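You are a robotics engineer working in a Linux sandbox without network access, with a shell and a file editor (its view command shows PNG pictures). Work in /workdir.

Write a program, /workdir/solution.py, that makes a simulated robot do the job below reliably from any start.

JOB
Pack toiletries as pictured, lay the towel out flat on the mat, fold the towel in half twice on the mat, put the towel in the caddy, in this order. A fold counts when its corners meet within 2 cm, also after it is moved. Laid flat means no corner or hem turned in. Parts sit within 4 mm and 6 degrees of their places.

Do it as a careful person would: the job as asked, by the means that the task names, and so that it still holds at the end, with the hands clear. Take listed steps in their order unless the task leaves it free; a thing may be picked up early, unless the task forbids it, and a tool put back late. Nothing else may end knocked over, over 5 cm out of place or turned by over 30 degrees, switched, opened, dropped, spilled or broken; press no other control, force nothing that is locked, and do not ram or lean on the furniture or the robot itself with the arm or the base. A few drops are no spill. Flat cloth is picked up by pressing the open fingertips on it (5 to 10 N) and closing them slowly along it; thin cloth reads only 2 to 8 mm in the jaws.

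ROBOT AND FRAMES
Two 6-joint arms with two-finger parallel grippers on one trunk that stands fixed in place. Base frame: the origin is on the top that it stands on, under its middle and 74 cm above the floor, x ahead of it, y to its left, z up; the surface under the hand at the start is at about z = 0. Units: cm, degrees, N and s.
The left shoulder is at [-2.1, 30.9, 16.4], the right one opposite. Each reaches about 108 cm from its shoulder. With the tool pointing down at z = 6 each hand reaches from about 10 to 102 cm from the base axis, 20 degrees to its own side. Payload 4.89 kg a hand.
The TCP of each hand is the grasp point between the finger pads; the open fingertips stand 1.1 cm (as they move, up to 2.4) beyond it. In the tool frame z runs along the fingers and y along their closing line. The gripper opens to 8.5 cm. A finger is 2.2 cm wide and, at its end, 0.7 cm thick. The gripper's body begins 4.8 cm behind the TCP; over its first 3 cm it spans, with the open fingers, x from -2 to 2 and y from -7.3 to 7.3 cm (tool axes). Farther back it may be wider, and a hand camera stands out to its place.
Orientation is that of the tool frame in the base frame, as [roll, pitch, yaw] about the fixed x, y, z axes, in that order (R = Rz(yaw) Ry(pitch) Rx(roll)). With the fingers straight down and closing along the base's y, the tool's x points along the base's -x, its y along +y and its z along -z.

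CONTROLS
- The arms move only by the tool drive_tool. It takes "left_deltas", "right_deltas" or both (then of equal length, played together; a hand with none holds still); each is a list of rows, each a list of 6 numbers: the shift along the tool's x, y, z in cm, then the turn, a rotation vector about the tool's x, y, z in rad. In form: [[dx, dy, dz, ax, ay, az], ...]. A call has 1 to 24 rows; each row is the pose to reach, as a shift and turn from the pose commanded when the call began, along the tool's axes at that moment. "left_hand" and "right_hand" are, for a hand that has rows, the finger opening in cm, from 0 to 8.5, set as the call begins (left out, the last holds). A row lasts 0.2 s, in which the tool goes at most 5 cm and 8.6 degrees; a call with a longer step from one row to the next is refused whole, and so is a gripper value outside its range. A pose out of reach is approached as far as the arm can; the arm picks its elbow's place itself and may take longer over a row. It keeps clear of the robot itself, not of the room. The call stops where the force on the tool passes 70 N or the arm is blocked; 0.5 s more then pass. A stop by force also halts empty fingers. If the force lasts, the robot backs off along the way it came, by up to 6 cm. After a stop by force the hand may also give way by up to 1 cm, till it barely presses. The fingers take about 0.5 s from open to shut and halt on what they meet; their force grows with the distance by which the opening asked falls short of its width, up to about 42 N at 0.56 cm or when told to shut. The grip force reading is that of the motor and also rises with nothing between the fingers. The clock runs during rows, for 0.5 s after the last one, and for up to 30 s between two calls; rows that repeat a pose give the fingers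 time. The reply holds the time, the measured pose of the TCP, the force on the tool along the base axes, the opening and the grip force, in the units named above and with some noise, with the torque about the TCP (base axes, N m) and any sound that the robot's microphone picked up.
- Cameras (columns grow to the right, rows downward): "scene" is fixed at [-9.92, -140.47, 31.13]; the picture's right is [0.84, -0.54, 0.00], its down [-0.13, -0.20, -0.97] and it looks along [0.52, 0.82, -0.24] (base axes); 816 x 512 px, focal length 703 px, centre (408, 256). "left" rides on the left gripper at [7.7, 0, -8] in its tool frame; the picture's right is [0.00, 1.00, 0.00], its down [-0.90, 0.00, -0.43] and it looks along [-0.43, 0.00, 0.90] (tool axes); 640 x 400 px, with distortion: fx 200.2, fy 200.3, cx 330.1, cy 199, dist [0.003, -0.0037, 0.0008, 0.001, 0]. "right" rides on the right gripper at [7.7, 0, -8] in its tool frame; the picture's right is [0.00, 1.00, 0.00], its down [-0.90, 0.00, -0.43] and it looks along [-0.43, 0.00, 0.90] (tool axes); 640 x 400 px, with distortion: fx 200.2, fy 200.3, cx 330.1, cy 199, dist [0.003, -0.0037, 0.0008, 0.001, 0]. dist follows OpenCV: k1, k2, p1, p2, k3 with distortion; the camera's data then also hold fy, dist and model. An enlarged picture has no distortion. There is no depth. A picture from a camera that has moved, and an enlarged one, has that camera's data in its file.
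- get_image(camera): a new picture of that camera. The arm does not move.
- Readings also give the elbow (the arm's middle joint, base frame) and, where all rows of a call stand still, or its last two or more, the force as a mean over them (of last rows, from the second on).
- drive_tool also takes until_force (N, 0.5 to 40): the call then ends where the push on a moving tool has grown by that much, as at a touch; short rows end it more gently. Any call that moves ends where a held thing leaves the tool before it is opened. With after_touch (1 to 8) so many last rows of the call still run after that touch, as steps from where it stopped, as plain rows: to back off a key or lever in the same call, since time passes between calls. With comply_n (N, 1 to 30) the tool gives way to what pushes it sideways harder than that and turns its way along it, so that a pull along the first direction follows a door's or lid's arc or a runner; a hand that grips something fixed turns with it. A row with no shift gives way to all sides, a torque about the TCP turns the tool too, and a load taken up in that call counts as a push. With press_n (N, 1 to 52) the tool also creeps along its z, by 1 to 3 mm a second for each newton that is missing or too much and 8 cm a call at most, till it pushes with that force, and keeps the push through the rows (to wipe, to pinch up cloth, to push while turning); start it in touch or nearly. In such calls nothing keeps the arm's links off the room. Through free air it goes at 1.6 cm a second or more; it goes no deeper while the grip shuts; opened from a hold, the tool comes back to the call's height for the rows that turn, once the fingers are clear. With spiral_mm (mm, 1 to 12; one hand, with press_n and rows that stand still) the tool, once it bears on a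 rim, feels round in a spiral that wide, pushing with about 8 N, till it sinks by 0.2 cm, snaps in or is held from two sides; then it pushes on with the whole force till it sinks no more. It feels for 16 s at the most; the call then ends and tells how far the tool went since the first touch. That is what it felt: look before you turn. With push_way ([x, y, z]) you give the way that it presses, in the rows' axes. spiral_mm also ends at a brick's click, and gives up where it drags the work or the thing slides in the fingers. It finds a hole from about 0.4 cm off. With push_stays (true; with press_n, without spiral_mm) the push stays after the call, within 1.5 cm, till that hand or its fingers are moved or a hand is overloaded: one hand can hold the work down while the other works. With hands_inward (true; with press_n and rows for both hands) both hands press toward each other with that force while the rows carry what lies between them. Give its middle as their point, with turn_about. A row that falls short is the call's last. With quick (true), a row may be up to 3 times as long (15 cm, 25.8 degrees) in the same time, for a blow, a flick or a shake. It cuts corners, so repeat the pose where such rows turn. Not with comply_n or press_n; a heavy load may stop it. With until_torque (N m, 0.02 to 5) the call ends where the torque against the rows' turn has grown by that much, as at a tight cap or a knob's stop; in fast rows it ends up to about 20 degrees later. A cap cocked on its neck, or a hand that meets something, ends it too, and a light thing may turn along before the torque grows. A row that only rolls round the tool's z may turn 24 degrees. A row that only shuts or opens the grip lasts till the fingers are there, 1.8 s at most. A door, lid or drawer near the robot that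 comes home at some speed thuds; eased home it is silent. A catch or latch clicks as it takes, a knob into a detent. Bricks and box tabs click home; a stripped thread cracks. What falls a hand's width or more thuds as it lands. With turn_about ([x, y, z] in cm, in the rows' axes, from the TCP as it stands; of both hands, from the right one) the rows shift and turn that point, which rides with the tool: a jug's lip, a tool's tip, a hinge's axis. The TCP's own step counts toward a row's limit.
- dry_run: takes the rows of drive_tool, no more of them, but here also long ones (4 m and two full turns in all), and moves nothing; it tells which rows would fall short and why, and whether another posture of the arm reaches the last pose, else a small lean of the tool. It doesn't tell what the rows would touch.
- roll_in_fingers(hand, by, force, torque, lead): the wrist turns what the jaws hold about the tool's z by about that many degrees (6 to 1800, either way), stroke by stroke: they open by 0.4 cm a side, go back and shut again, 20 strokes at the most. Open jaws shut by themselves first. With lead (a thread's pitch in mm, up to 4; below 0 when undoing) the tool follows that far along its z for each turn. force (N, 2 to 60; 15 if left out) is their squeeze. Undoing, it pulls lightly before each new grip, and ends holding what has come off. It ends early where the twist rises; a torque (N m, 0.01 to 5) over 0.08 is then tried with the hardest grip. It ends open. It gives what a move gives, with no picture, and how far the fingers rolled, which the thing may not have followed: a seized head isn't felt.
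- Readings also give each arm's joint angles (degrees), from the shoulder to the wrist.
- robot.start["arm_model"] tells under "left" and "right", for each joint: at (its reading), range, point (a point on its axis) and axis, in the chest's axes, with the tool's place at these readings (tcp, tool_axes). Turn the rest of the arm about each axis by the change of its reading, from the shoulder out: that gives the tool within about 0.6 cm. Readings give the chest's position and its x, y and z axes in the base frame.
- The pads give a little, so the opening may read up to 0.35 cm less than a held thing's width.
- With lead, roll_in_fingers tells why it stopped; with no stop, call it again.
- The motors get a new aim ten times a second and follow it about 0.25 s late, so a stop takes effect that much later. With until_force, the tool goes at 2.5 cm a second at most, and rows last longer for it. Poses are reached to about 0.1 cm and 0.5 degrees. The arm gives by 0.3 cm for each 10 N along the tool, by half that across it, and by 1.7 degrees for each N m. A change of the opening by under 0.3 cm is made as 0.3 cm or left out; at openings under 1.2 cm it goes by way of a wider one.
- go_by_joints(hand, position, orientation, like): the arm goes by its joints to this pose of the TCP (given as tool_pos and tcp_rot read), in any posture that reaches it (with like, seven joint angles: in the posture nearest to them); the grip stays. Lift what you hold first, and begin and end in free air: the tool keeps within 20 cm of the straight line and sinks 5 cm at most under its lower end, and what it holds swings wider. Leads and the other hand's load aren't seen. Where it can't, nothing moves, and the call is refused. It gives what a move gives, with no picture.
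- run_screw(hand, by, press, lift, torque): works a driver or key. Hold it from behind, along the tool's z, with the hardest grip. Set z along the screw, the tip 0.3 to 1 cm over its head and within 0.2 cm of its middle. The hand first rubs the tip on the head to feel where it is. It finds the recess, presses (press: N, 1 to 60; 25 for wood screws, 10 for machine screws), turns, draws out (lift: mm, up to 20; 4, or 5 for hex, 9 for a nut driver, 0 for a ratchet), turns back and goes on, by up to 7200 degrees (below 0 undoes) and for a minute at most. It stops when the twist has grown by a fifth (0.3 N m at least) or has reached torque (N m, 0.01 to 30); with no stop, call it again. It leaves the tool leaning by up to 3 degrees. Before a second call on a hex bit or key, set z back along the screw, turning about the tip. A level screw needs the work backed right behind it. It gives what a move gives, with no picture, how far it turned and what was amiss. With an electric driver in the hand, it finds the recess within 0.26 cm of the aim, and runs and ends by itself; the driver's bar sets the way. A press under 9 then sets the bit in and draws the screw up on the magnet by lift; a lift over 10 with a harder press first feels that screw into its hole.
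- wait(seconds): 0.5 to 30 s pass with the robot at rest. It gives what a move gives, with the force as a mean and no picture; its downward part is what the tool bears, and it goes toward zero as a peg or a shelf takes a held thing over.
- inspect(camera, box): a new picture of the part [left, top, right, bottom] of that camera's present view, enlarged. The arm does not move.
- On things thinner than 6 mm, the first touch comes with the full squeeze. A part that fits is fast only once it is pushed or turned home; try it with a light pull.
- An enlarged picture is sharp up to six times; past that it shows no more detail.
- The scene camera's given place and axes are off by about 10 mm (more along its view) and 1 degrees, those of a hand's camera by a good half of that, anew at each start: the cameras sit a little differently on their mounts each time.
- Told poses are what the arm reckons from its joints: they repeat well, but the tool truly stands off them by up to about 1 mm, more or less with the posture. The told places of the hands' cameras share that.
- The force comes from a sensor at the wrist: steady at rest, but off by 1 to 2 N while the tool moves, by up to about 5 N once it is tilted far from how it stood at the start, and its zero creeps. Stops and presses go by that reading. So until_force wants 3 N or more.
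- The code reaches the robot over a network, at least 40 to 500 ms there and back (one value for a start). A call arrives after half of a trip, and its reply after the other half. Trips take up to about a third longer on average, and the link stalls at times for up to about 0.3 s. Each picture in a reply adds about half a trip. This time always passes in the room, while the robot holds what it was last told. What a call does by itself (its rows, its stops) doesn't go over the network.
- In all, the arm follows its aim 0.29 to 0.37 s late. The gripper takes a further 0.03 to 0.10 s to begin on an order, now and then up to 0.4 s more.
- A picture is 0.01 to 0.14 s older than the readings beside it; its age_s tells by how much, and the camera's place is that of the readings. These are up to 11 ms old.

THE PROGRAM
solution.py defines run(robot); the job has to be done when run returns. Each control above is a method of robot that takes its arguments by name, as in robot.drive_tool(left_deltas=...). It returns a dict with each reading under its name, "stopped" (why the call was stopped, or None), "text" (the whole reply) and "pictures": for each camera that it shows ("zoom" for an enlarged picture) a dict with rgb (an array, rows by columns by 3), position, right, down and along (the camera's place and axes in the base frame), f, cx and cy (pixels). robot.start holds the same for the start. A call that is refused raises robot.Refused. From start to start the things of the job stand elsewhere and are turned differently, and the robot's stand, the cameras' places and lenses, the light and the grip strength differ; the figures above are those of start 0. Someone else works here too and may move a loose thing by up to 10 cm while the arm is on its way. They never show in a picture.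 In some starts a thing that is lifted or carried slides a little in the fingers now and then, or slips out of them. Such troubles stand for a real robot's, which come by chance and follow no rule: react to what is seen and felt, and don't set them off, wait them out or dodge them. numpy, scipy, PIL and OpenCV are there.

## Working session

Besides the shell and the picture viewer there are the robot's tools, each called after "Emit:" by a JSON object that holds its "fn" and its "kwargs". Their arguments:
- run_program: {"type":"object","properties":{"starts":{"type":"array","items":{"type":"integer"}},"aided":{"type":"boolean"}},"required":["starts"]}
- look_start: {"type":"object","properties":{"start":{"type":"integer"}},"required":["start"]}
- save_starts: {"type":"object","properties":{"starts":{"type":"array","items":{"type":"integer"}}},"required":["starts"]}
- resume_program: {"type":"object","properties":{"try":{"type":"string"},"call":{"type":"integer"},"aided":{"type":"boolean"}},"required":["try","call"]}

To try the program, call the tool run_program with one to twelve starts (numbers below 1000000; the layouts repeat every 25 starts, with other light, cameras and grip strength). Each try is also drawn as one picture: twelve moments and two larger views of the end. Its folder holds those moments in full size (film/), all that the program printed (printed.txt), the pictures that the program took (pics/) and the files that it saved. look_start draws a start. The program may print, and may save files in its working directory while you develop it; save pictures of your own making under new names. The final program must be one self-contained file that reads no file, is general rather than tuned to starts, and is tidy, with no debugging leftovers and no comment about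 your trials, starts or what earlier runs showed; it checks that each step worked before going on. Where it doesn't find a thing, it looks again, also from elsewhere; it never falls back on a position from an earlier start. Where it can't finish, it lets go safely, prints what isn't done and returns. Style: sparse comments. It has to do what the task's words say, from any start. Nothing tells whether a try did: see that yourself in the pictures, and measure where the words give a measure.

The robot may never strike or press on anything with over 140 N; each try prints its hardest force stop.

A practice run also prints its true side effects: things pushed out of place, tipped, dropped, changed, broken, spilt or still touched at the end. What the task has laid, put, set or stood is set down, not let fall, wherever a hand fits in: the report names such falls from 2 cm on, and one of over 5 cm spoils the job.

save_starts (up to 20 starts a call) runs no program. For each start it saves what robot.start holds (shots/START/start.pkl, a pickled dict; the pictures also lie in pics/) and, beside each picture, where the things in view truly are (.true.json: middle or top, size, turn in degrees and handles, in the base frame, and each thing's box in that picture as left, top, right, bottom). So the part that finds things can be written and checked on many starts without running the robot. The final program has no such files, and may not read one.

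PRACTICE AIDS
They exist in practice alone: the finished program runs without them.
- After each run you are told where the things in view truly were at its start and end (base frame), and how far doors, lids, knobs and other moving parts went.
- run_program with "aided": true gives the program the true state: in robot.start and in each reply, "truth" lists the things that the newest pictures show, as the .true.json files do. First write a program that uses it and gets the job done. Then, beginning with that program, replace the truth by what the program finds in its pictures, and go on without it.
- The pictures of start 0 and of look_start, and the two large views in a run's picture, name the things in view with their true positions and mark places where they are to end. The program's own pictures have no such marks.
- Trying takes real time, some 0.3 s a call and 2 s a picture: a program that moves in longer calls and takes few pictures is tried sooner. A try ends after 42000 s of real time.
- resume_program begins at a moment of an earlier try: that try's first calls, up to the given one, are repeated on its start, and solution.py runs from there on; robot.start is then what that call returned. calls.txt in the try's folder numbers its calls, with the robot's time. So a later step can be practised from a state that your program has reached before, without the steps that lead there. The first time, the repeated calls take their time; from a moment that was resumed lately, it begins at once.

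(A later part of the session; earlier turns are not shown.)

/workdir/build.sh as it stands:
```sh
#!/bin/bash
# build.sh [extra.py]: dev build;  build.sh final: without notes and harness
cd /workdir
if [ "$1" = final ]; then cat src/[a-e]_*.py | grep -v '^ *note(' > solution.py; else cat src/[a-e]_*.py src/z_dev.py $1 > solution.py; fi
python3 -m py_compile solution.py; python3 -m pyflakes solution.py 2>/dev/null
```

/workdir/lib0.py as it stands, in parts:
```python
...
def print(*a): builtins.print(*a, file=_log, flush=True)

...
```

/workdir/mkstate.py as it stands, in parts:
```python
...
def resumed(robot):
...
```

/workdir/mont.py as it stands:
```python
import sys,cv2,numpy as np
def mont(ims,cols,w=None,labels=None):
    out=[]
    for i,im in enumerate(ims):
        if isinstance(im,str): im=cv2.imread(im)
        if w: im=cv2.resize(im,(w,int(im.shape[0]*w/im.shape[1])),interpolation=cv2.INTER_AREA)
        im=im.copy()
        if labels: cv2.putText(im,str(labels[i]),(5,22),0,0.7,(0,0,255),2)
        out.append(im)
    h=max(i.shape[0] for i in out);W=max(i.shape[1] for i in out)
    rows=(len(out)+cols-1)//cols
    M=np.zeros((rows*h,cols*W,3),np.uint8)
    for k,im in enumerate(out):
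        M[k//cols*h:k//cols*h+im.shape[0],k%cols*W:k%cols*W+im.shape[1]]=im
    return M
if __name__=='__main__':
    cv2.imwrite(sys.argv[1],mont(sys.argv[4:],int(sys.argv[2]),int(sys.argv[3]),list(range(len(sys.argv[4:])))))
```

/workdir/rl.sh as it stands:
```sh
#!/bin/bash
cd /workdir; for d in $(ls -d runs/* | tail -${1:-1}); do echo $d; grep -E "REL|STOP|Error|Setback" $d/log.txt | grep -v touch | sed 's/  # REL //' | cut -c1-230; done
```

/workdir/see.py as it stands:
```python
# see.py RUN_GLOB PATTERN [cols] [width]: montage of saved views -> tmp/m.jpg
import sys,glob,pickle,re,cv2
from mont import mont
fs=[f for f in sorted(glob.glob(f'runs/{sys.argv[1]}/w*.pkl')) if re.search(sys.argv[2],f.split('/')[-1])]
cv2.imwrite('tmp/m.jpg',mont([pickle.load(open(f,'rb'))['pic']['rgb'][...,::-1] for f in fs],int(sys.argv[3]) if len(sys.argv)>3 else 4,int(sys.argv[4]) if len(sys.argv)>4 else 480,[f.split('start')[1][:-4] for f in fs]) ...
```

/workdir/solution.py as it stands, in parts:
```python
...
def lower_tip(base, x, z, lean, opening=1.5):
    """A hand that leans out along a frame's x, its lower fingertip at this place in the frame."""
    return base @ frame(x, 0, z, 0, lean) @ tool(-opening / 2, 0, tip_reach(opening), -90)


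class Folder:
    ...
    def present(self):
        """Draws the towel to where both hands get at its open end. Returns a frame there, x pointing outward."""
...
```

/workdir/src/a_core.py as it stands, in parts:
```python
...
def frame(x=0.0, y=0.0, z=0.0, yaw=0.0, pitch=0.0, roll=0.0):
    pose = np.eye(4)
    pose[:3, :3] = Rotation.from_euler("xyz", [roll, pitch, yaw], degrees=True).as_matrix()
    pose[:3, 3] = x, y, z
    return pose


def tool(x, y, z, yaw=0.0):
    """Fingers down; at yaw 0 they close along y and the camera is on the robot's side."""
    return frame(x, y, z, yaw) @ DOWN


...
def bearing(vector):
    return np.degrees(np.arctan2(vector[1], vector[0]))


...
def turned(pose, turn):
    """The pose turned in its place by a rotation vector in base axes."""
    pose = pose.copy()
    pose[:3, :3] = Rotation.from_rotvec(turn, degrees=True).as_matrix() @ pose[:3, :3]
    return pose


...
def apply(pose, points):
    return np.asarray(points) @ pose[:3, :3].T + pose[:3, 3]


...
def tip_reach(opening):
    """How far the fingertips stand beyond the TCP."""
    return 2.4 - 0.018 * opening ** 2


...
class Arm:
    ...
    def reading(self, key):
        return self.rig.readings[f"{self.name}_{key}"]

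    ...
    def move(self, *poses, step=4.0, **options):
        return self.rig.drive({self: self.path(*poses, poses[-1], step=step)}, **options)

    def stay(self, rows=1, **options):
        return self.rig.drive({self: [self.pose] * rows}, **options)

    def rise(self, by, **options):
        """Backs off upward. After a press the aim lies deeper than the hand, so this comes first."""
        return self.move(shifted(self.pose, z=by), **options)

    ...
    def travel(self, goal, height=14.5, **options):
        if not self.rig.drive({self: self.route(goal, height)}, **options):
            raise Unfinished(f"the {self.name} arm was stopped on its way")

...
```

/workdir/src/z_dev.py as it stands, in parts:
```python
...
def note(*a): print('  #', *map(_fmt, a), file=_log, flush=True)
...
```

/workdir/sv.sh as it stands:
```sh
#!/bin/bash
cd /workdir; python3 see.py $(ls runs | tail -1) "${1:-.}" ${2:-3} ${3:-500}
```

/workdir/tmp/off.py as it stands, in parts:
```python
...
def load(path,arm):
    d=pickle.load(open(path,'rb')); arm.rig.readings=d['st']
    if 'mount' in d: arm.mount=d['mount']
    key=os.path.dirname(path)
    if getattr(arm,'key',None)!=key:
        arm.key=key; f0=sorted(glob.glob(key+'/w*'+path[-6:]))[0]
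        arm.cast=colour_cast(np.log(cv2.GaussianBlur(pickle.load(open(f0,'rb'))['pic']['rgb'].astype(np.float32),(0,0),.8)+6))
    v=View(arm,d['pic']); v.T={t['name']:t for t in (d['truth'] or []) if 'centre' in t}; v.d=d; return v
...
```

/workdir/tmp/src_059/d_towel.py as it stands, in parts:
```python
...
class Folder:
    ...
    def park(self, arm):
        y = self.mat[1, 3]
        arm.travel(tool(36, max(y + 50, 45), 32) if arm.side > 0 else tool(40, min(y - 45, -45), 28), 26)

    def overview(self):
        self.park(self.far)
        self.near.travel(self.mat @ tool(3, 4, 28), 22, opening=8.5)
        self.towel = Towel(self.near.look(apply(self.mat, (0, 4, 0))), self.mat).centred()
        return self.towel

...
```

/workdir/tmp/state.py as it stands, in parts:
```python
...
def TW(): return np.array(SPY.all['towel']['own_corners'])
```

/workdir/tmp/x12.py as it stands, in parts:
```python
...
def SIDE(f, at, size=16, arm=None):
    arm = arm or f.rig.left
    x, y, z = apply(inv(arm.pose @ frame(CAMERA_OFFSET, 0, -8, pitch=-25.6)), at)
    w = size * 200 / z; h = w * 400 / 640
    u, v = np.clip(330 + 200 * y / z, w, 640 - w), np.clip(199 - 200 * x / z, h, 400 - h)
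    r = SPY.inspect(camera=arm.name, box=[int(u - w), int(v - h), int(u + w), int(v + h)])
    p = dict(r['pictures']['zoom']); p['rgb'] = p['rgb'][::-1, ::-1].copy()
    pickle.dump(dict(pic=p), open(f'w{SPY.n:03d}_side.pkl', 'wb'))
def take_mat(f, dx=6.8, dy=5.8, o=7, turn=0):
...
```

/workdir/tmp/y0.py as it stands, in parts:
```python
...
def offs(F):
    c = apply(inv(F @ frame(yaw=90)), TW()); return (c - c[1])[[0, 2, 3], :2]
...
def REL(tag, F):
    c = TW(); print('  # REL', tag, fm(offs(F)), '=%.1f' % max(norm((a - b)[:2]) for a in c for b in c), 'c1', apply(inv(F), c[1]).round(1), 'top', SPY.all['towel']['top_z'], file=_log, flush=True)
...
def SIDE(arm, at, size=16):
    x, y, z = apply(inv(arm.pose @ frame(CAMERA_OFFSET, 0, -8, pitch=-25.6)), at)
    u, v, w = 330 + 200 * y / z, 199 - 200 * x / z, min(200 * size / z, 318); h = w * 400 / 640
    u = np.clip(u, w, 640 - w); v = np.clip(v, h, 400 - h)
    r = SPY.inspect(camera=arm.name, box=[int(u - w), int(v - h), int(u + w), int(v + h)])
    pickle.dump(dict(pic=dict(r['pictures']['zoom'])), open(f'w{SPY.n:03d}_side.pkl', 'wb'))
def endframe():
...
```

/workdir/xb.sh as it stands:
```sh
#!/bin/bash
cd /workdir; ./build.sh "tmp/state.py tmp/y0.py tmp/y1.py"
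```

Emit:
{"fn": "resume_program", "kwargs": {"try": "060_start120", "call": 186, "aided": true}}

```text
start 120: the program ran to its end; ended at 466 s after 48 calls; force stops 0; side effects: none; picture: runs/065_start120/film.png
truly, at the start (base frame, cm): caddy middle [26.9, -92.2, 1.6], turned -95.0 degrees; soap dish middle [31.5, -68.5, 1.3], turned -90.0 degrees; pink soap middle [40.0, -68.5, 1.6], turned -85.0 degrees; travel shampoo middle [46.0, -76.6, 5.1], turned 0.0 degrees; soap dish lid middle [48.3, -68.5, 1.5], turned -90.0 degrees; shampoo cap middle [35.0, -76.6, 1.3], turned 90.0 degrees; towel middle [32.4, -21.6, 0.4], its own corners [[18.9, 1.6, 0.6], [17.9, -42.5, 0.4], [45.4, -44.2, 0.4], [46.3, -0.2, 0.3]], 100% lying open; mat top [38.5, -33.0, 0.2], turned -90.0 degrees; caddy top [22.2, -91.8, 0.4], turned -95.0 degrees; mosquito trap middle [47.0, 4.5, 6.8], turned -90.0 degrees; emergency lantern middle [47.3, 16.4, 7.5], turned -90.0 degrees; green lead middle [32.0, 13.8, 0.2]; white toiletry tray middle [40.0, -71.0, 0.6], turned -90.0 degrees; yellow lead middle [22.5, 10.3, 0.2]; wifi router middle [48.1, 27.8, 7.3], turned -90.0 degrees
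truly, at the end (base frame, cm): caddy middle [26.8, -92.3, 1.6], turned -95.0 degrees; travel shampoo middle [38.9, -99.2, 5.1], turned -95.0 degrees; soap dish lid middle [39.8, -89.6, 2.6], turned -96.0 degrees; shampoo cap middle [38.9, -99.2, 9.5], turned 85.0 degrees; towel middle [38.9, -35.9, 2.2], its own corners [[46.3, -41.7, 2.0], [47.9, -40.4, 0.4], [48.6, -41.3, 1.0], [47.5, -41.5, 1.5]], 20% lying open; mat top [38.5, -33.0, 0.2], turned -90.0 degrees; caddy top [22.2, -91.9, 0.4], turned -95.0 degrees; mosquito trap middle [47.0, 4.5, 6.8], turned -90.0 degrees; green lead middle [32.0, 13.8, 0.2]; yellow lead middle [22.5, 10.3, 0.2]; emergency lantern middle [47.3, 16.4, 7.5], turned -90.0 degrees; white toiletry tray middle [40.0, -71.0, 0.6], turned -90.0 degrees; yellow small plug middle [24.7, 24.2, 0.6], turned 0.0 degrees; wifi router middle [48.1, 27.8, 7.3], turned -90.0 degrees; yellow wide plug middle [20.3, 24.2, 0.5], turned 0.0 degrees; green small plug middle [34.2, 28.5, 0.5], turned 0.0 degrees
```

```bash
cd /workdir && ./rl.sh 1; ./sv.sh side 4 420
```

```text
runs/065_start120
before (0.1 0.5)(-0.4 -0.5)(0.3 -0.6) =1.1 c1 [-1.1 -6.3  0.4] top 3.4
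up 5 8 2.8 o2.77 g1.7 z [16.2 13.2 14.4 16.2] (-3.1 1.3)(-2.5 -0.5)(-2.6 -0.2) =3.4 c1 [-0.8  0.3 13.4] top 21.0
back (-2.4 1.4)(-1.9 -0.8)(-1.9 -0.1) =2.8 c1 [ 7.3 -3.3  0.6] top 3.9
before (-2.4 1.4)(-1.9 -0.8)(-1.9 -0.1) =2.8 c1 [-1.  -3.8  0.4] top 3.9
up 5 8 2.8 o2.89 g3.6 z [15.6 15.1 15.3 15.7] (-1.9 1.0)(-0.9 -1.1)(-1.4 -0.4) =2.3 c1 [-2.1 -0.3 15.3] top 21.1
back (-2.1 1.8)(-1.2 -0.7)(-1.6 0.2) =2.8 c1 [ 6.9 -3.9  0.6] top 5.2
before (-2.2 1.7)(-1.2 -0.8)(-1.6 0.1) =2.8 c1 [-0.9 -3.   0.4] top 5.2
up 7 8 2.8 o2.77 g4.0 z [17.4 15.5 16.6 17.5] (-2.3 1.6)(-1.3 -1.0)(-1.9 0.0) =2.8 c1 [ 0.1 -0.6 15.7] top 22.1
back (-1.3 1.6)(-0.9 -0.7)(-1.1 0.4) =2.3 c1 [ 5.9 -4.4  0.6] top 5.6
8
```

View /workdir/tmp/m.jpg

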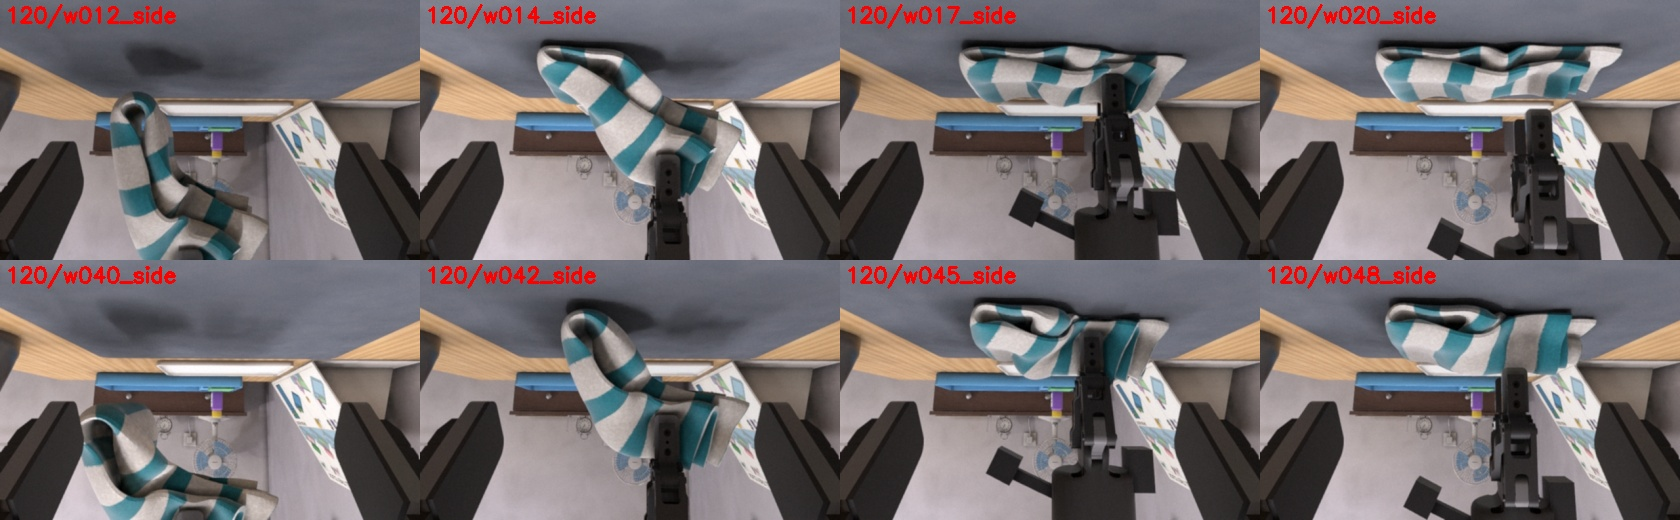

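```bash
cd /workdir; ls shots; ls shots/3/pics
```

```text
0
1
10
11
12
13
14
15
16
17
18
19
2
20
21
22
23
24
25
26
27
28
29
3
4
5
50
6
7
75
8
9
000_left.json
000_left.png
000_left.true.json
000_right.json
000_right.png
000_right.true.json
000_scene.json
000_scene.png
000_scene.true.json
```

View /workdir/start0/pics/000_scene.png

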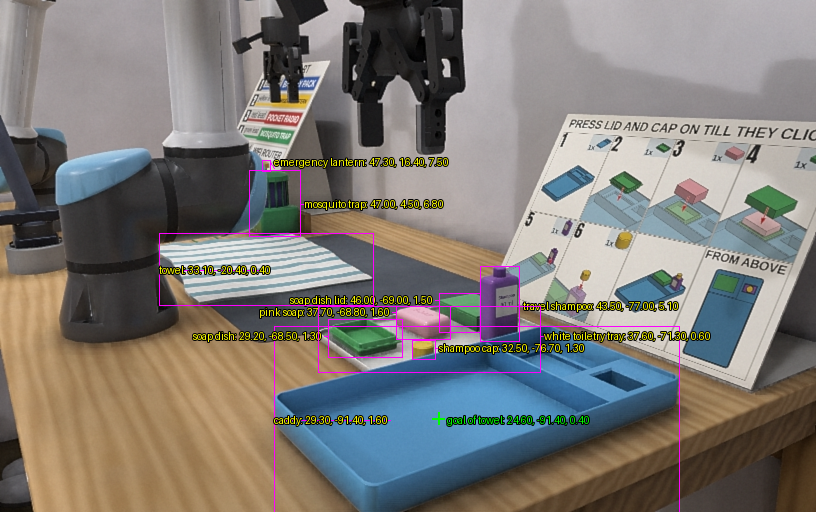

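```bash
cd /workdir && python3 - <<'E'
import pickle,cv2,numpy as np
ims=[]
for s in range(25):
    d=pickle.load(open(f'shots/{s}/start.pkl','rb'))
    p=d['pictures']['scene']
    print(s,np.round(p['position']),end='; ')
    im=cv2.resize(p['rgb'][:,:,::-1],(360,226),interpolation=cv2.INTER_AREA).copy()
    cv2.putText(im,str(s),(3,16),0,.6,(0,0,255),2); ims.append(im)
cv2.imwrite('tmp/m.jpg',np.vstack([np.hstack(ims[i:i+5]) for i in range(0,25,5)]))
E
```

```text
0 [ -10. -140.   31.]; 1 [  8. -43. 112.]; 2 [-14.  97.  45.]; 3 [  6.  14. 110.]; 4 [ -2. -13. 109.]; 5 [  7. -10. 112.]; 6 [   6. -111.   92.]; 7 [  8.  -7. 113.]; 8 [ -54. -122.   87.]; 9 [   0. -143.   47.]; 10 [  1. -41. 112.]; 11 [  6.   3. 112.]; 12 [  3.  17. 107.]; 13 [  -8. -140.   44.]; 14 [  1. -43. 110.]; 15 [  7. -52. 113.]; 16 [  7.   5. 112.]; 17 [   6. -105.   97.]; 18 [ -20. -107.  145.]; 19 [-40.  83. 149.]; 20 [-19. -34. 140.]; 21 [  18. -141.   68.]; 22 [  -9. -117.   86.]; 23 [  8. -22. 110.]; 24 [-9. -2. 83.]; 
```

View /workdir/tmp/m.jpg

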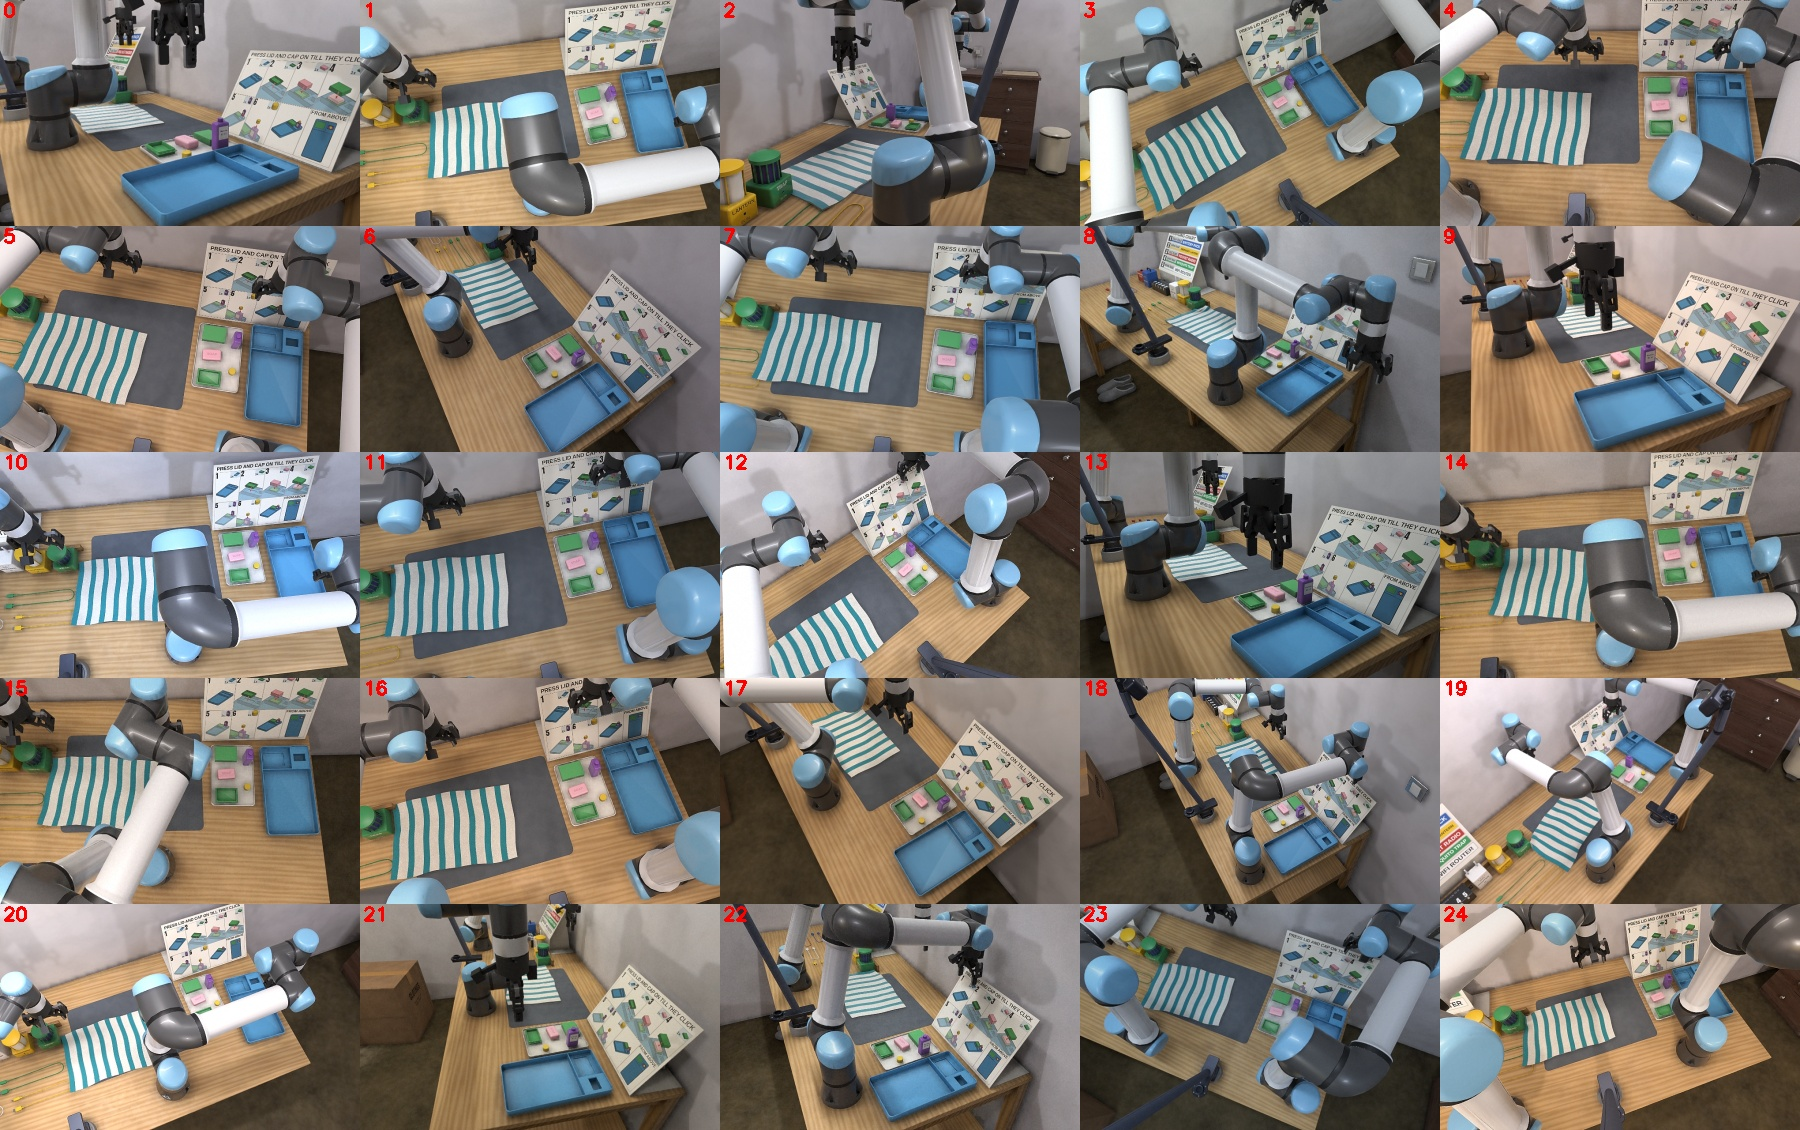

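```bash
cd /workdir && grep REL runs/063*/log.txt | cut -c1-150; python3 see.py $(ls runs | grep ^063) jaw 3 500
```

```text
  # REL before (0.2 0.6)(-0.4 -0.5)(0.3 -0.6) =1.3 c1 [-0.9 -6.7  0.4] top 3.3
  # REL arch 5 5.5 0 o5.37 g3.3 (0.2 0.8)(-0.4 -0.4)(0.4 -0.5) =1.3 c1 [-0.6 -5.2  0.5] top 5.0
  # REL back (0.0 0.6)(-0.5 -0.5)(0.3 -0.7) =1.3 c1 [-0.9 -6.6  0.4] top 3.3
  # REL arch 7.5 5 0 o4.77 g2.6 (-0.1 0.8)(-0.5 -0.5)(0.2 -0.6) =1.4 c1 [-0.9 -5.4  0.4] top 4.9
  # REL back (-0.0 0.7)(-0.4 -0.6)(0.3 -0.7) =1.4 c1 [-1.1 -6.6  0.4] top 3.3
  # REL arch 7.5 4 0 o4.07 g3.7 (-0.2 1.0)(-0.6 -0.4)(0.1 -0.7) =1.7 c1 [-1.  -5.4  0.4] top 4.9
  # REL back (-0.2 0.7)(-0.4 -0.5)(0.3 -0.7) =1.5 c1 [-1.1 -6.6  0.4] top 3.3
  # REL arch 6 3.2 1.5 o3.15 g1.6 (-0.7 0.7)(-0.5 -0.7)(-0.1 -0.7) =1.6 c1 [-0.9 -3.4  0.4] top 6.5
  # REL back (-0.2 0.6)(-0.5 -0.7)(0.0 -0.7) =1.3 c1 [-1.2 -6.5  0.4] top 3.3
  # REL arch 6 2.4 2.5 o2.52 g4.9 (-1.2 0.5)(-0.6 -1.0)(-0.5 -0.8) =1.6 c1 [-0.6 -1.9  0.4] top 7.6
  # REL back (-0.4 0.6)(-0.5 -0.9)(-0.0 -0.8) =1.4 c1 [-1.2 -6.5  0.4] top 3.3
  # REL arch 6 0 3.5 o1.85 g28.2 (-1.5 0.5)(-0.2 -1.0)(-1.2 -0.7) =2.0 c1 [-1.1 -1.6  0.7] top 8.5
  # REL back (-2.7 0.3)(-2.3 -1.6)(-2.1 -1.3) =2.8 c1 [-1.7 -4.2  0.4] top 3.3
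6
```

View /workdir/tmp/m.jpg

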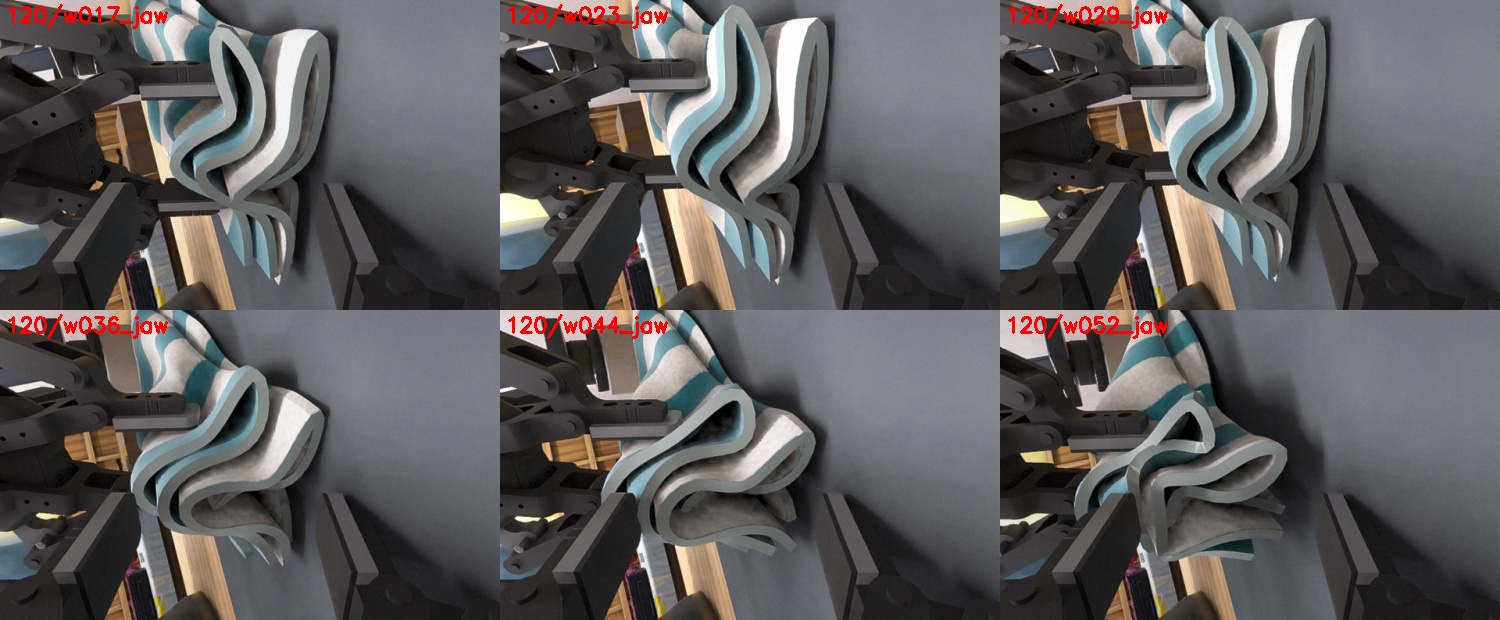

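```bash
cd /workdir && cat >> tmp/y0.py <<'E'
def WIDE(arm, box=(170, 60, 490, 260)):
    r = SPY.inspect(camera=arm.name, box=list(box)); p = dict(r['pictures']['zoom']); p['rgb'] = np.rot90(p['rgb'], -1).copy()
    h = p['rgb'].shape[0]; p['rgb'] = p['rgb'][h // 6:h * 5 // 6].copy()
    pickle.dump(dict(pic=p), open(f'w{SPY.n:03d}_jaw.pkl', 'wb'))
E
cat > tmp/y1.py <<'E'
def dev_run(robot):
    f = resumed(robot); arm, helper = f.rig.right, f.rig.left; f.overview()
    end = f.present(); REL('before', end)
    arm.travel(lower_tip(end @ frame(y=-6), 4, 1, 62, 5.5), 10, opening=5.5)
    for k, (inset, side, o0, shut, lift) in enumerate(((5, 2, 8, 3.4, 3), (5, 2.8, 7, 3, 3), (5, 3.5, 6, 2.6, 3), (4, 4.8, 6, 2.6, 3), (4, 5.3, 5, 2, 3), (4, 5.8, 4, 0, 3))):
        P = lambda h, o=o0: end @ frame(-inset, side, h, 0, -25) @ tool(0, 0, tip_reach(o))
        if k == 0: helper.travel(P(6.5), 20, opening=8)
        helper.move(P(6), P(4.5), opening=o0); helper.move(P(0.1), step=0.4, until_force=3.5)
        helper.stay(2, opening=shut, press_n=6); low = helper.pose
        helper.rise(lift, step=1)
        WIDE(arm); REL(f'up {inset} {side} {o0} {shut} o{helper.opening} g{helper.reading("grip_force")}', end)
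        helper.move(low, step=0.7)
        helper.stay(2, opening=o0, press_n=5); helper.rise(4); REL('back', end)
E
./xb.sh
```

```text
(no output)
```

Emit:
{"fn": "resume_program", "kwargs": {"try": "060_start120", "call": 186, "aided": true}}

```text
start 120: the program ran to its end; ended at 484 s after 61 calls; force stops 0; side effects: none; picture: runs/066_start120/film.png
truly, at the start (base frame, cm): caddy middle [26.9, -92.2, 1.6], turned -95.0 degrees; soap dish middle [31.5, -68.5, 1.3], turned -90.0 degrees; pink soap middle [40.0, -68.5, 1.6], turned -85.0 degrees; travel shampoo middle [46.0, -76.6, 5.1], turned 0.0 degrees; soap dish lid middle [48.3, -68.5, 1.5], turned -90.0 degrees; shampoo cap middle [35.0, -76.6, 1.3], turned 90.0 degrees; towel middle [32.4, -21.6, 0.4], its own corners [[18.9, 1.6, 0.6], [17.9, -42.5, 0.4], [45.4, -44.2, 0.4], [46.3, -0.2, 0.3]], 100% lying open; mat top [38.5, -33.0, 0.2], turned -90.0 degrees; caddy top [22.2, -91.8, 0.4], turned -95.0 degrees; mosquito trap middle [47.0, 4.5, 6.8], turned -90.0 degrees; emergency lantern middle [47.3, 16.4, 7.5], turned -90.0 degrees; green lead middle [32.0, 13.8, 0.2]; white toiletry tray middle [40.0, -71.0, 0.6], turned -90.0 degrees; yellow lead middle [22.5, 10.3, 0.2]; wifi router middle [48.1, 27.8, 7.3], turned -90.0 degrees
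truly, at the end (base frame, cm): caddy middle [26.8, -92.3, 1.6], turned -95.0 degrees; travel shampoo middle [38.9, -99.2, 5.1], turned -95.0 degrees; soap dish lid middle [39.8, -89.6, 2.6], turned -96.0 degrees; shampoo cap middle [38.9, -99.2, 9.5], turned 85.0 degrees; towel middle [28.2, -18.8, 1.3], its own corners [[33.5, -28.5, 2.2], [29.8, -31.0, 0.4], [30.0, -31.6, 1.2], [31.9, -30.3, 1.6]], 28% lying open; mat top [38.5, -33.0, 0.2], turned -90.0 degrees; caddy top [22.2, -91.9, 0.4], turned -95.0 degrees; mosquito trap middle [47.0, 4.5, 6.8], turned -90.0 degrees; yellow lead middle [22.5, 10.3, 0.2]; green lead middle [32.0, 13.8, 0.2]; emergency lantern middle [47.3, 16.4, 7.5], turned -90.0 degrees; white toiletry tray middle [40.0, -71.0, 0.6], turned -90.0 degrees; yellow small plug middle [24.7, 24.2, 0.6], turned 0.0 degrees
```

```bash
cd /workdir && ./rl.sh 1; ./sv.sh jaw 3 400
```

```text
runs/066_start120
before (0.2 0.6)(-0.4 -0.4)(0.3 -0.6) =1.3 c1 [-0.9 -6.7  0.4] top 3.3
up 5 2 8 3.4 o3.37 g0.8 (1.3 0.9)(-0.4 -0.5)(0.9 -0.7) =2.2 c1 [-0.3 -4.8  0.4] top 7.4
back (1.8 0.5)(-0.6 -0.4)(0.8 -0.7) =2.5 c1 [-1.2 -8.1  0.4] top 3.4
25 rise l t=433.9 p=[32.91, -19.42, 6.35] r=[-179.9, 25.0, 142.8] F=[0.5, 0.0, 1.3] o=2.92 g=0.0  STOP row 5 (left hand): the held thing left the tool; the commanded pose is now the measured one 
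up 5 2.8 7 3 o2.92 g0.0 (1.8 0.5)(-0.5 -0.5)(0.8 -0.7) =2.5 c1 [-0.3 -5.8  0.4] top 3.4
back (1.6 0.4)(-0.4 -0.6)(0.9 -0.7) =2.2 c1 [-0.3 -6.   0.4] top 3.4
up 5 3.5 6 2.6 o2.48 g2.5 (2.4 0.4)(-0.4 -0.5)(1.2 -0.5) =2.9 c1 [ 0.5 -4.1  0.4] top 7.3
back (2.7 0.1)(-0.5 -0.5)(1.2 -0.7) =3.2 c1 [-0.5 -7.2  0.4] top 3.4
up 4 4.8 6 2.6 o2.59 g0.1 (3.2 -0.1)(-0.4 -0.5)(1.6 -0.8) =3.6 c1 [ 0.2 -5.8  0.4] top 6.2
back (3.3 -0.5)(-0.4 -0.4)(1.6 -0.9) =3.7 c1 [-1.  -7.9  0.4] top 3.4
up 4 5.3 5 2 o1.81 g0.0 (3.6 -0.4)(-0.4 -0.4)(1.7 -0.9) =4.0 c1 [-0.4 -6.5  0.4] top 6.2
back (3.5 -0.9)(-0.5 -0.5)(1.6 -1.1) =4.0 c1 [-1.4 -8.4  0.4] top 3.4
up 4 5.8 4 0 o0.44 g31.3 (4.8 -1.1)(-0.2 -0.5)(2.1 -1.1) =5.1 c1 [-0.2 -6.8  0.5] top 6.4
back (4.2 -1.5)(-0.4 -0.5)(1.8 -1.3) =4.7 c1 [-1.3 -8.3  0.4] top 3.5
6
```

View /workdir/tmp/m.jpg

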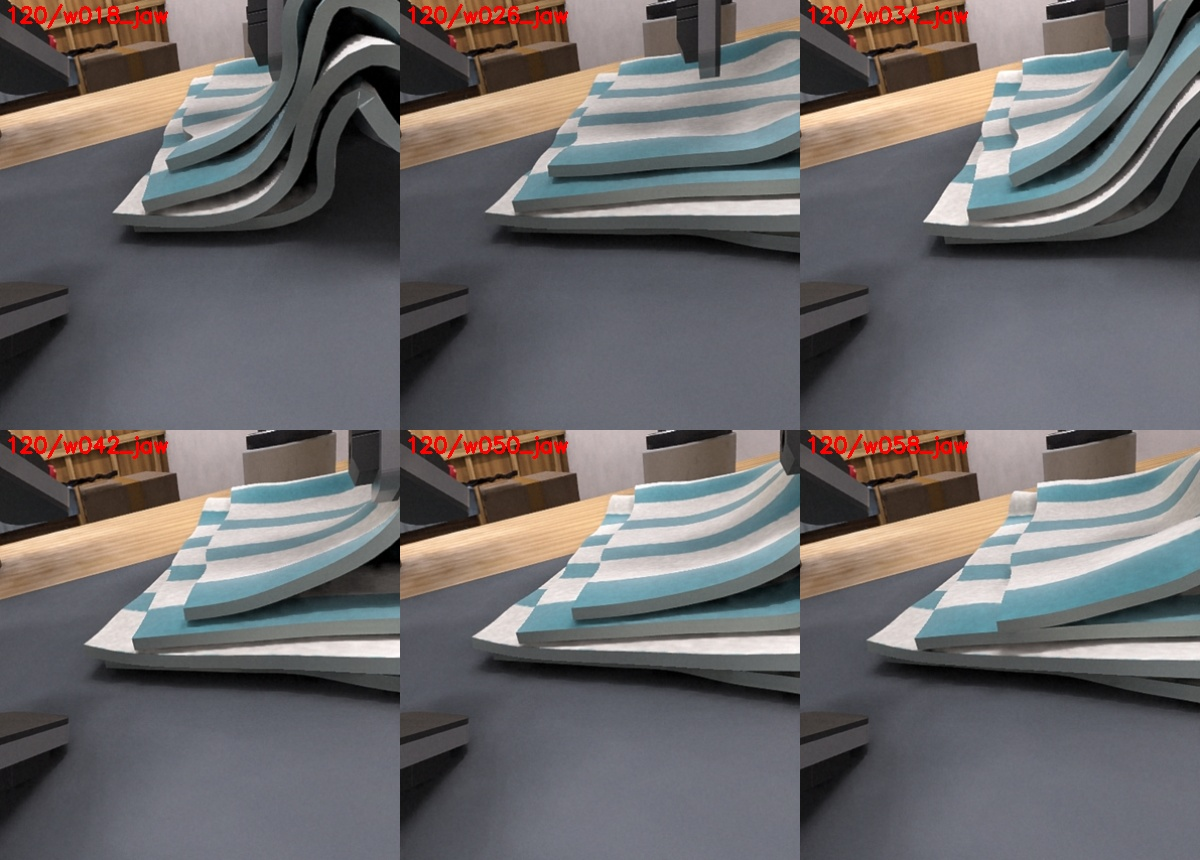

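```bash
cd /workdir; cat >> tmp/y0.py <<'E'
def xscoop2(f, end, inset=6, shut=2.6, lift=2.6, side=0.6, depth=3, pick=50, z=0.85, pics=False, enter=64, off=0):
    arm, helper = f.rig.right, f.rig.left; REL('before', end); mid = end @ frame(y=side)
    arm.travel(lower_tip(mid, 3.5, 2, enter, 5.5), 10, opening=5.5)
    stops = [end @ frame(-inset, off, h, 0, -25) @ tool(0, 0, tip_reach(8)) for h in (6.5, 3.5, 0.3)]
    helper.travel(stops[0], 20, opening=8); helper.move(stops[1]); helper.move(stops[2], step=0.4, until_force=3.5)
    helper.stay(2, opening=shut, press_n=6); low = helper.pose
    helper.rise(lift, step=1); REL('arch', end)
    arm.move(lower_tip(mid, 1, z, enter, 5.5)); pics and JAW(arm)
    arm.move(lower_tip(mid, -depth, z, enter, 5.5), step=0.5); pics and JAW(arm); REL('in', end)
    helper.move(low, step=0.7)
    helper.stay(2, opening=8, press_n=5); helper.move(helper.pose @ frame(z=-6)); f.park(helper); REL('spread', end); pics and JAW(arm)
    for o in (5.5, 4, 2.5, 0): arm.move(lower_tip(mid, -depth, 1.2, pick, max(o, 1.5)), opening=o)
    REL(f'shut {arm.opening}', end); pics and JAW(arm)
    arm.move(lower_tip(mid, -6, 10, 35), lower_tip(mid, -16, 26, 20), step=2)
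def JAW(arm):
    r = SPY.inspect(camera=arm.name, box=[200, 90, 500, 290]); p = dict(r['pictures']['zoom']); p['rgb'] = np.rot90(p['rgb'], -1).copy()
    pickle.dump(dict(pic=p), open(f'w{SPY.n:03d}_jaw.pkl', 'wb'))
PATHS = dict(
 A=[(-12.5, 24, 20), (-12.5, 19, 20), (-3.5, 13, 30), (1.4, 7, 40), (2.9, 3.1, 42)],
 B=[(-14.5, 24, 20), (-14.5, 19.5, 20), (-4, 15.5, 30), (3, 10, 40), (6, 6, 42), (2.9, 3.1, 42)],
 C=[(-14.5, 24, 20), (-14.5, 19.5, 20), (-5, 15, 30), (1, 9.5, 40), (3.2, 5, 42), (2.9, 3.1, 42)])
E
cat > tmp/y1.py <<'E'
def dev_run(robot):
    f = resumed(robot); arm = f.rig.right; f.overview()
    xscoop2(f, f.present(), pics=True)
    C = f.packer.caddy @ frame(y=1); B = lambda *p: lower_tip(C, *p)
    arm.travel(B(-8, 26, 20)); pick = 50
    for k, name in enumerate('BCABCA'):
        way = PATHS[name]
        arm.move(*[B(*p) for p in way], step=1.2)
        arm.move(B(*way[-1], 4.5), opening=4.5); arm.stay(2)
        REL(f'p{pick} {name}', C); o = offs(C)
        pick = 42
        if k == 5: break
        for op in (4.5, 2.5, 0): arm.move(B(2.9, 3.1, pick, max(op, 1.5)), opening=op)
        note('REL grip', arm.opening)
        arm.move(B(0, 12, 30), B(-10, 25, 20), step=2)
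    arm.move(B(8.5, 6, 42, 4.5), step=0.6); REL('end', C)
E
./xb.sh
```

```text
(no output)
```

Emit:
{"fn": "resume_program", "kwargs": {"try": "060_start120", "call": 186, "aided": true}}

```text
start 120: the program ran to its end; ended at 557 s after 79 calls; force stops 0; side effects: striped towel is still touched; picture: runs/067_start120/film.png
truly, at the start (base frame, cm): caddy middle [26.9, -92.2, 1.6], turned -95.0 degrees; soap dish middle [31.5, -68.5, 1.3], turned -90.0 degrees; pink soap middle [40.0, -68.5, 1.6], turned -85.0 degrees; travel shampoo middle [46.0, -76.6, 5.1], turned 0.0 degrees; soap dish lid middle [48.3, -68.5, 1.5], turned -90.0 degrees; shampoo cap middle [35.0, -76.6, 1.3], turned 90.0 degrees; towel middle [32.4, -21.6, 0.4], its own corners [[18.9, 1.6, 0.6], [17.9, -42.5, 0.4], [45.4, -44.2, 0.4], [46.3, -0.2, 0.3]], 100% lying open; mat top [38.5, -33.0, 0.2], turned -90.0 degrees; caddy top [22.2, -91.8, 0.4], turned -95.0 degrees; mosquito trap middle [47.0, 4.5, 6.8], turned -90.0 degrees; emergency lantern middle [47.3, 16.4, 7.5], turned -90.0 degrees; green lead middle [32.0, 13.8, 0.2]; white toiletry tray middle [40.0, -71.0, 0.6], turned -90.0 degrees; yellow lead middle [22.5, 10.3, 0.2]; wifi router middle [48.1, 27.8, 7.3], turned -90.0 degrees
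truly, at the end (base frame, cm): caddy middle [26.8, -92.3, 1.6], turned -95.0 degrees; travel shampoo middle [38.9, -99.2, 5.1], turned -95.0 degrees; soap dish lid middle [39.8, -89.6, 2.6], turned -96.0 degrees; towel middle [24.8, -91.7, 2.0], its own corners [[18.9, -88.1, 3.5], [33.7, -100.1, 2.4], [33.9, -100.8, 3.6], [33.2, -99.5, 4.3]], 25% lying open; mat top [38.5, -33.0, 0.2], turned -90.0 degrees; caddy top [22.2, -91.9, 0.4], turned -95.0 degrees; white toiletry tray middle [40.0, -71.0, 0.6], turned -90.0 degrees; caddy leaflet middle [64.6, -82.0, 13.3], turned -90.0 degrees; charging chart middle [63.9, 39.0, 18.7], turned -90.0 degrees; battery pack middle [47.1, 61.2, 6.9], turned -90.0 degrees; wifi router middle [48.1, 27.8, 7.3], turned -90.0 degrees; green small plug middle [34.2, 28.5, 0.5], turned 0.0 degrees; green wide plug middle [29.8, 28.7, 0.5], turned 0.0 degrees; yellow small plug middle [24.7, 24.2, 0.6], turned 0.0 degrees; emergency lantern middle [47.3, 16.4, 7.5], turned -90.0 degrees; yellow wide plug middle [20.3, 24.2, 0.5], turned 0.0 degrees
```

```bash
cd /workdir && ./rl.sh 1; ./sv.sh jaw 4 330
```

```text
runs/067_start120
before (0.2 0.6)(-0.4 -0.5)(0.3 -0.6) =1.3 c1 [-0.9 -6.6  0.4] top 3.3
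arch (-1.0 0.5)(-0.9 -0.6)(-0.7 -0.8) =1.3 c1 [-0.6 -2.4  0.4] top 8.0
in (-2.6 -0.3)(-2.0 -2.1)(-1.5 -0.6) =2.9 c1 [-1.9 -1.3  0.4] top 7.5
spread (-1.1 3.3)(-1.7 -1.0)(0.1 1.8) =4.4 c1 [-0.7 -4.7  0.6] top 6.5
shut 0.89 (1.0 4.8)(-1.1 -0.8)(2.2 2.0) =6.0 c1 [-0.5 -6.1  0.6] top 6.5
p50 B (13.0 15.3)(-0.2 -0.2)(0.3 11.9) =20.4 c1 [ 8.5 -5.2  4.1] top 8.6
grip 1.00
p42 C (14.1 15.0)(-0.7 -0.2)(1.5 10.3) =21.1 c1 [ 8.2 -5.9  3.7] top 8.7
grip 1.07
p42 A (12.4 15.5)(-0.9 -0.3)(1.8 10.7) =20.6 c1 [ 7.6 -6.2  3.2] top 8.5
grip 1.07
p42 B (9.3 15.8)(-0.8 -0.4)(0.1 10.0) =19.1 c1 [ 8.7 -5.   4.3] top 8.7
grip 1.07
p42 C (9.0 15.5)(-0.9 -0.5)(0.4 9.4) =18.8 c1 [ 8.2 -5.6  3.8] top 9.0
grip 1.26
p42 A (8.4 16.2)(-0.9 -0.5)(1.0 10.5) =19.1 c1 [ 7.8 -6.1  3.4] top 9.0
end (10.6 15.9)(-0.7 -0.3)(0.6 0.6) =19.7 c1 [ 7.6 -8.2  2.4] top 5.9
4
```

View /workdir/tmp/m.jpg

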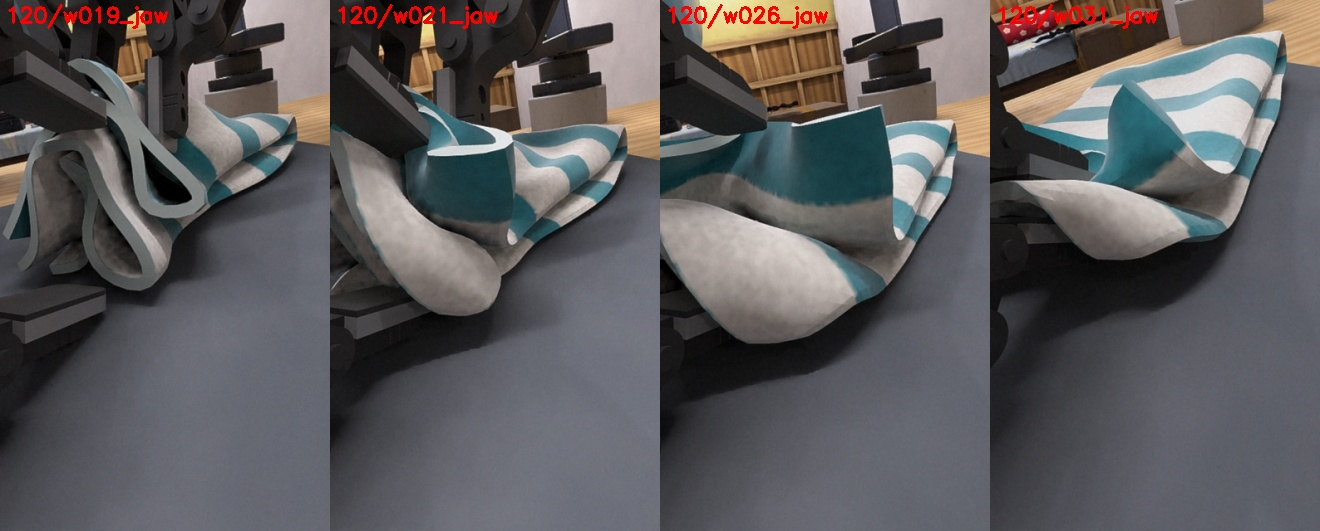

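```bash
cd /workdir; python3 - <<'E'
s=open('/workdir/tmp/y0.py').read()
s=s.replace("""pickle.dump(dict(pic=dict(r['pictures']['zoom'])), open(f'w{SPY.n:03d}_side.pkl', 'wb'))""","""p = dict(r['pictures']['zoom']); p['rgb'] = p['rgb'][::-1, ::-1].copy()
    pickle.dump(dict(pic=p), open(f'w{SPY.n:03d}_side.pkl', 'wb'))""")
s+='''
def creaseframe():
    t = SPY.all['towel']; k = np.array(t['corners'])[:, :2]; c = TW()[:, :2].mean(0)
    k = k[np.argsort(norm(k - c, axis=1))]
    mid = k[2:].mean(0); return frame(*mid, 0, bearing(k[:2].mean(0) - mid))
'''
open('/workdir/tmp/y0.py','w').write(s)
E
cat > tmp/y1.py <<'E'
def dev_run(robot):
    f = resumed(robot); arm, helper = f.rig.right, f.rig.left; f.overview()
    my = f.mat[1, 3]; C = frame(46, my - 3, -0.2)
    helper.travel(turned(tool(42, my + 20, 10, -90), (-50, 0, 0)), 24, opening=8.5)
    for k, (inset, o0, L) in enumerate(((5, 7, 45), (5, 7, 45), (5, 7, 65))):
        K = creaseframe(); REL('before', K)
        P = lambda h, x=0: K @ frame(inset + x, 0, h) @ tool(0, 0, tip_reach(o0), 90)
        arm.travel(P(6), 10, opening=o0); arm.move(P(4)); arm.move(P(0.3), step=0.4, until_force=3.5)
        arm.stay(2, opening=0, press_n=7)
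        arm.rise(0.6); arm.move(P(6, 1), P(21, 10), step=2)
        B = lambda x, z, lean=0: C @ frame(x, 0, z, 0, lean) @ tool(0, 0, tip_reach(0), 90)
        arm.travel(B(5, 20), 20)
        S = lambda: k == 0 and SIDE(helper, apply(C, (-4, 6, 8)), 17)
        S(); REL(f'up {inset} {o0} o{arm.opening} z {TW()[:, 2]}', C)
        arm.move(B(5, 20, L)); S(); REL(f'lean {L} z {TW()[:, 2]}', C)
        h = 20 - TW()[:, 2].min() + 0.6
        arm.move(B(5, h + 0.5, L), B(1, h - 1.8, L), step=1.2); S(); REL('a', C)
        arm.move(B(-4, h - 6, L), step=1.2); S(); REL('b', C)
        arm.move(B(-9, 5, 20), B(-10.5, 2.7, 5), step=1.2); S()
        arm.stay(2, opening=8.5); arm.rise(5); S(); REL('back', C)
E
./xb.sh
```

```text
(no output)
```

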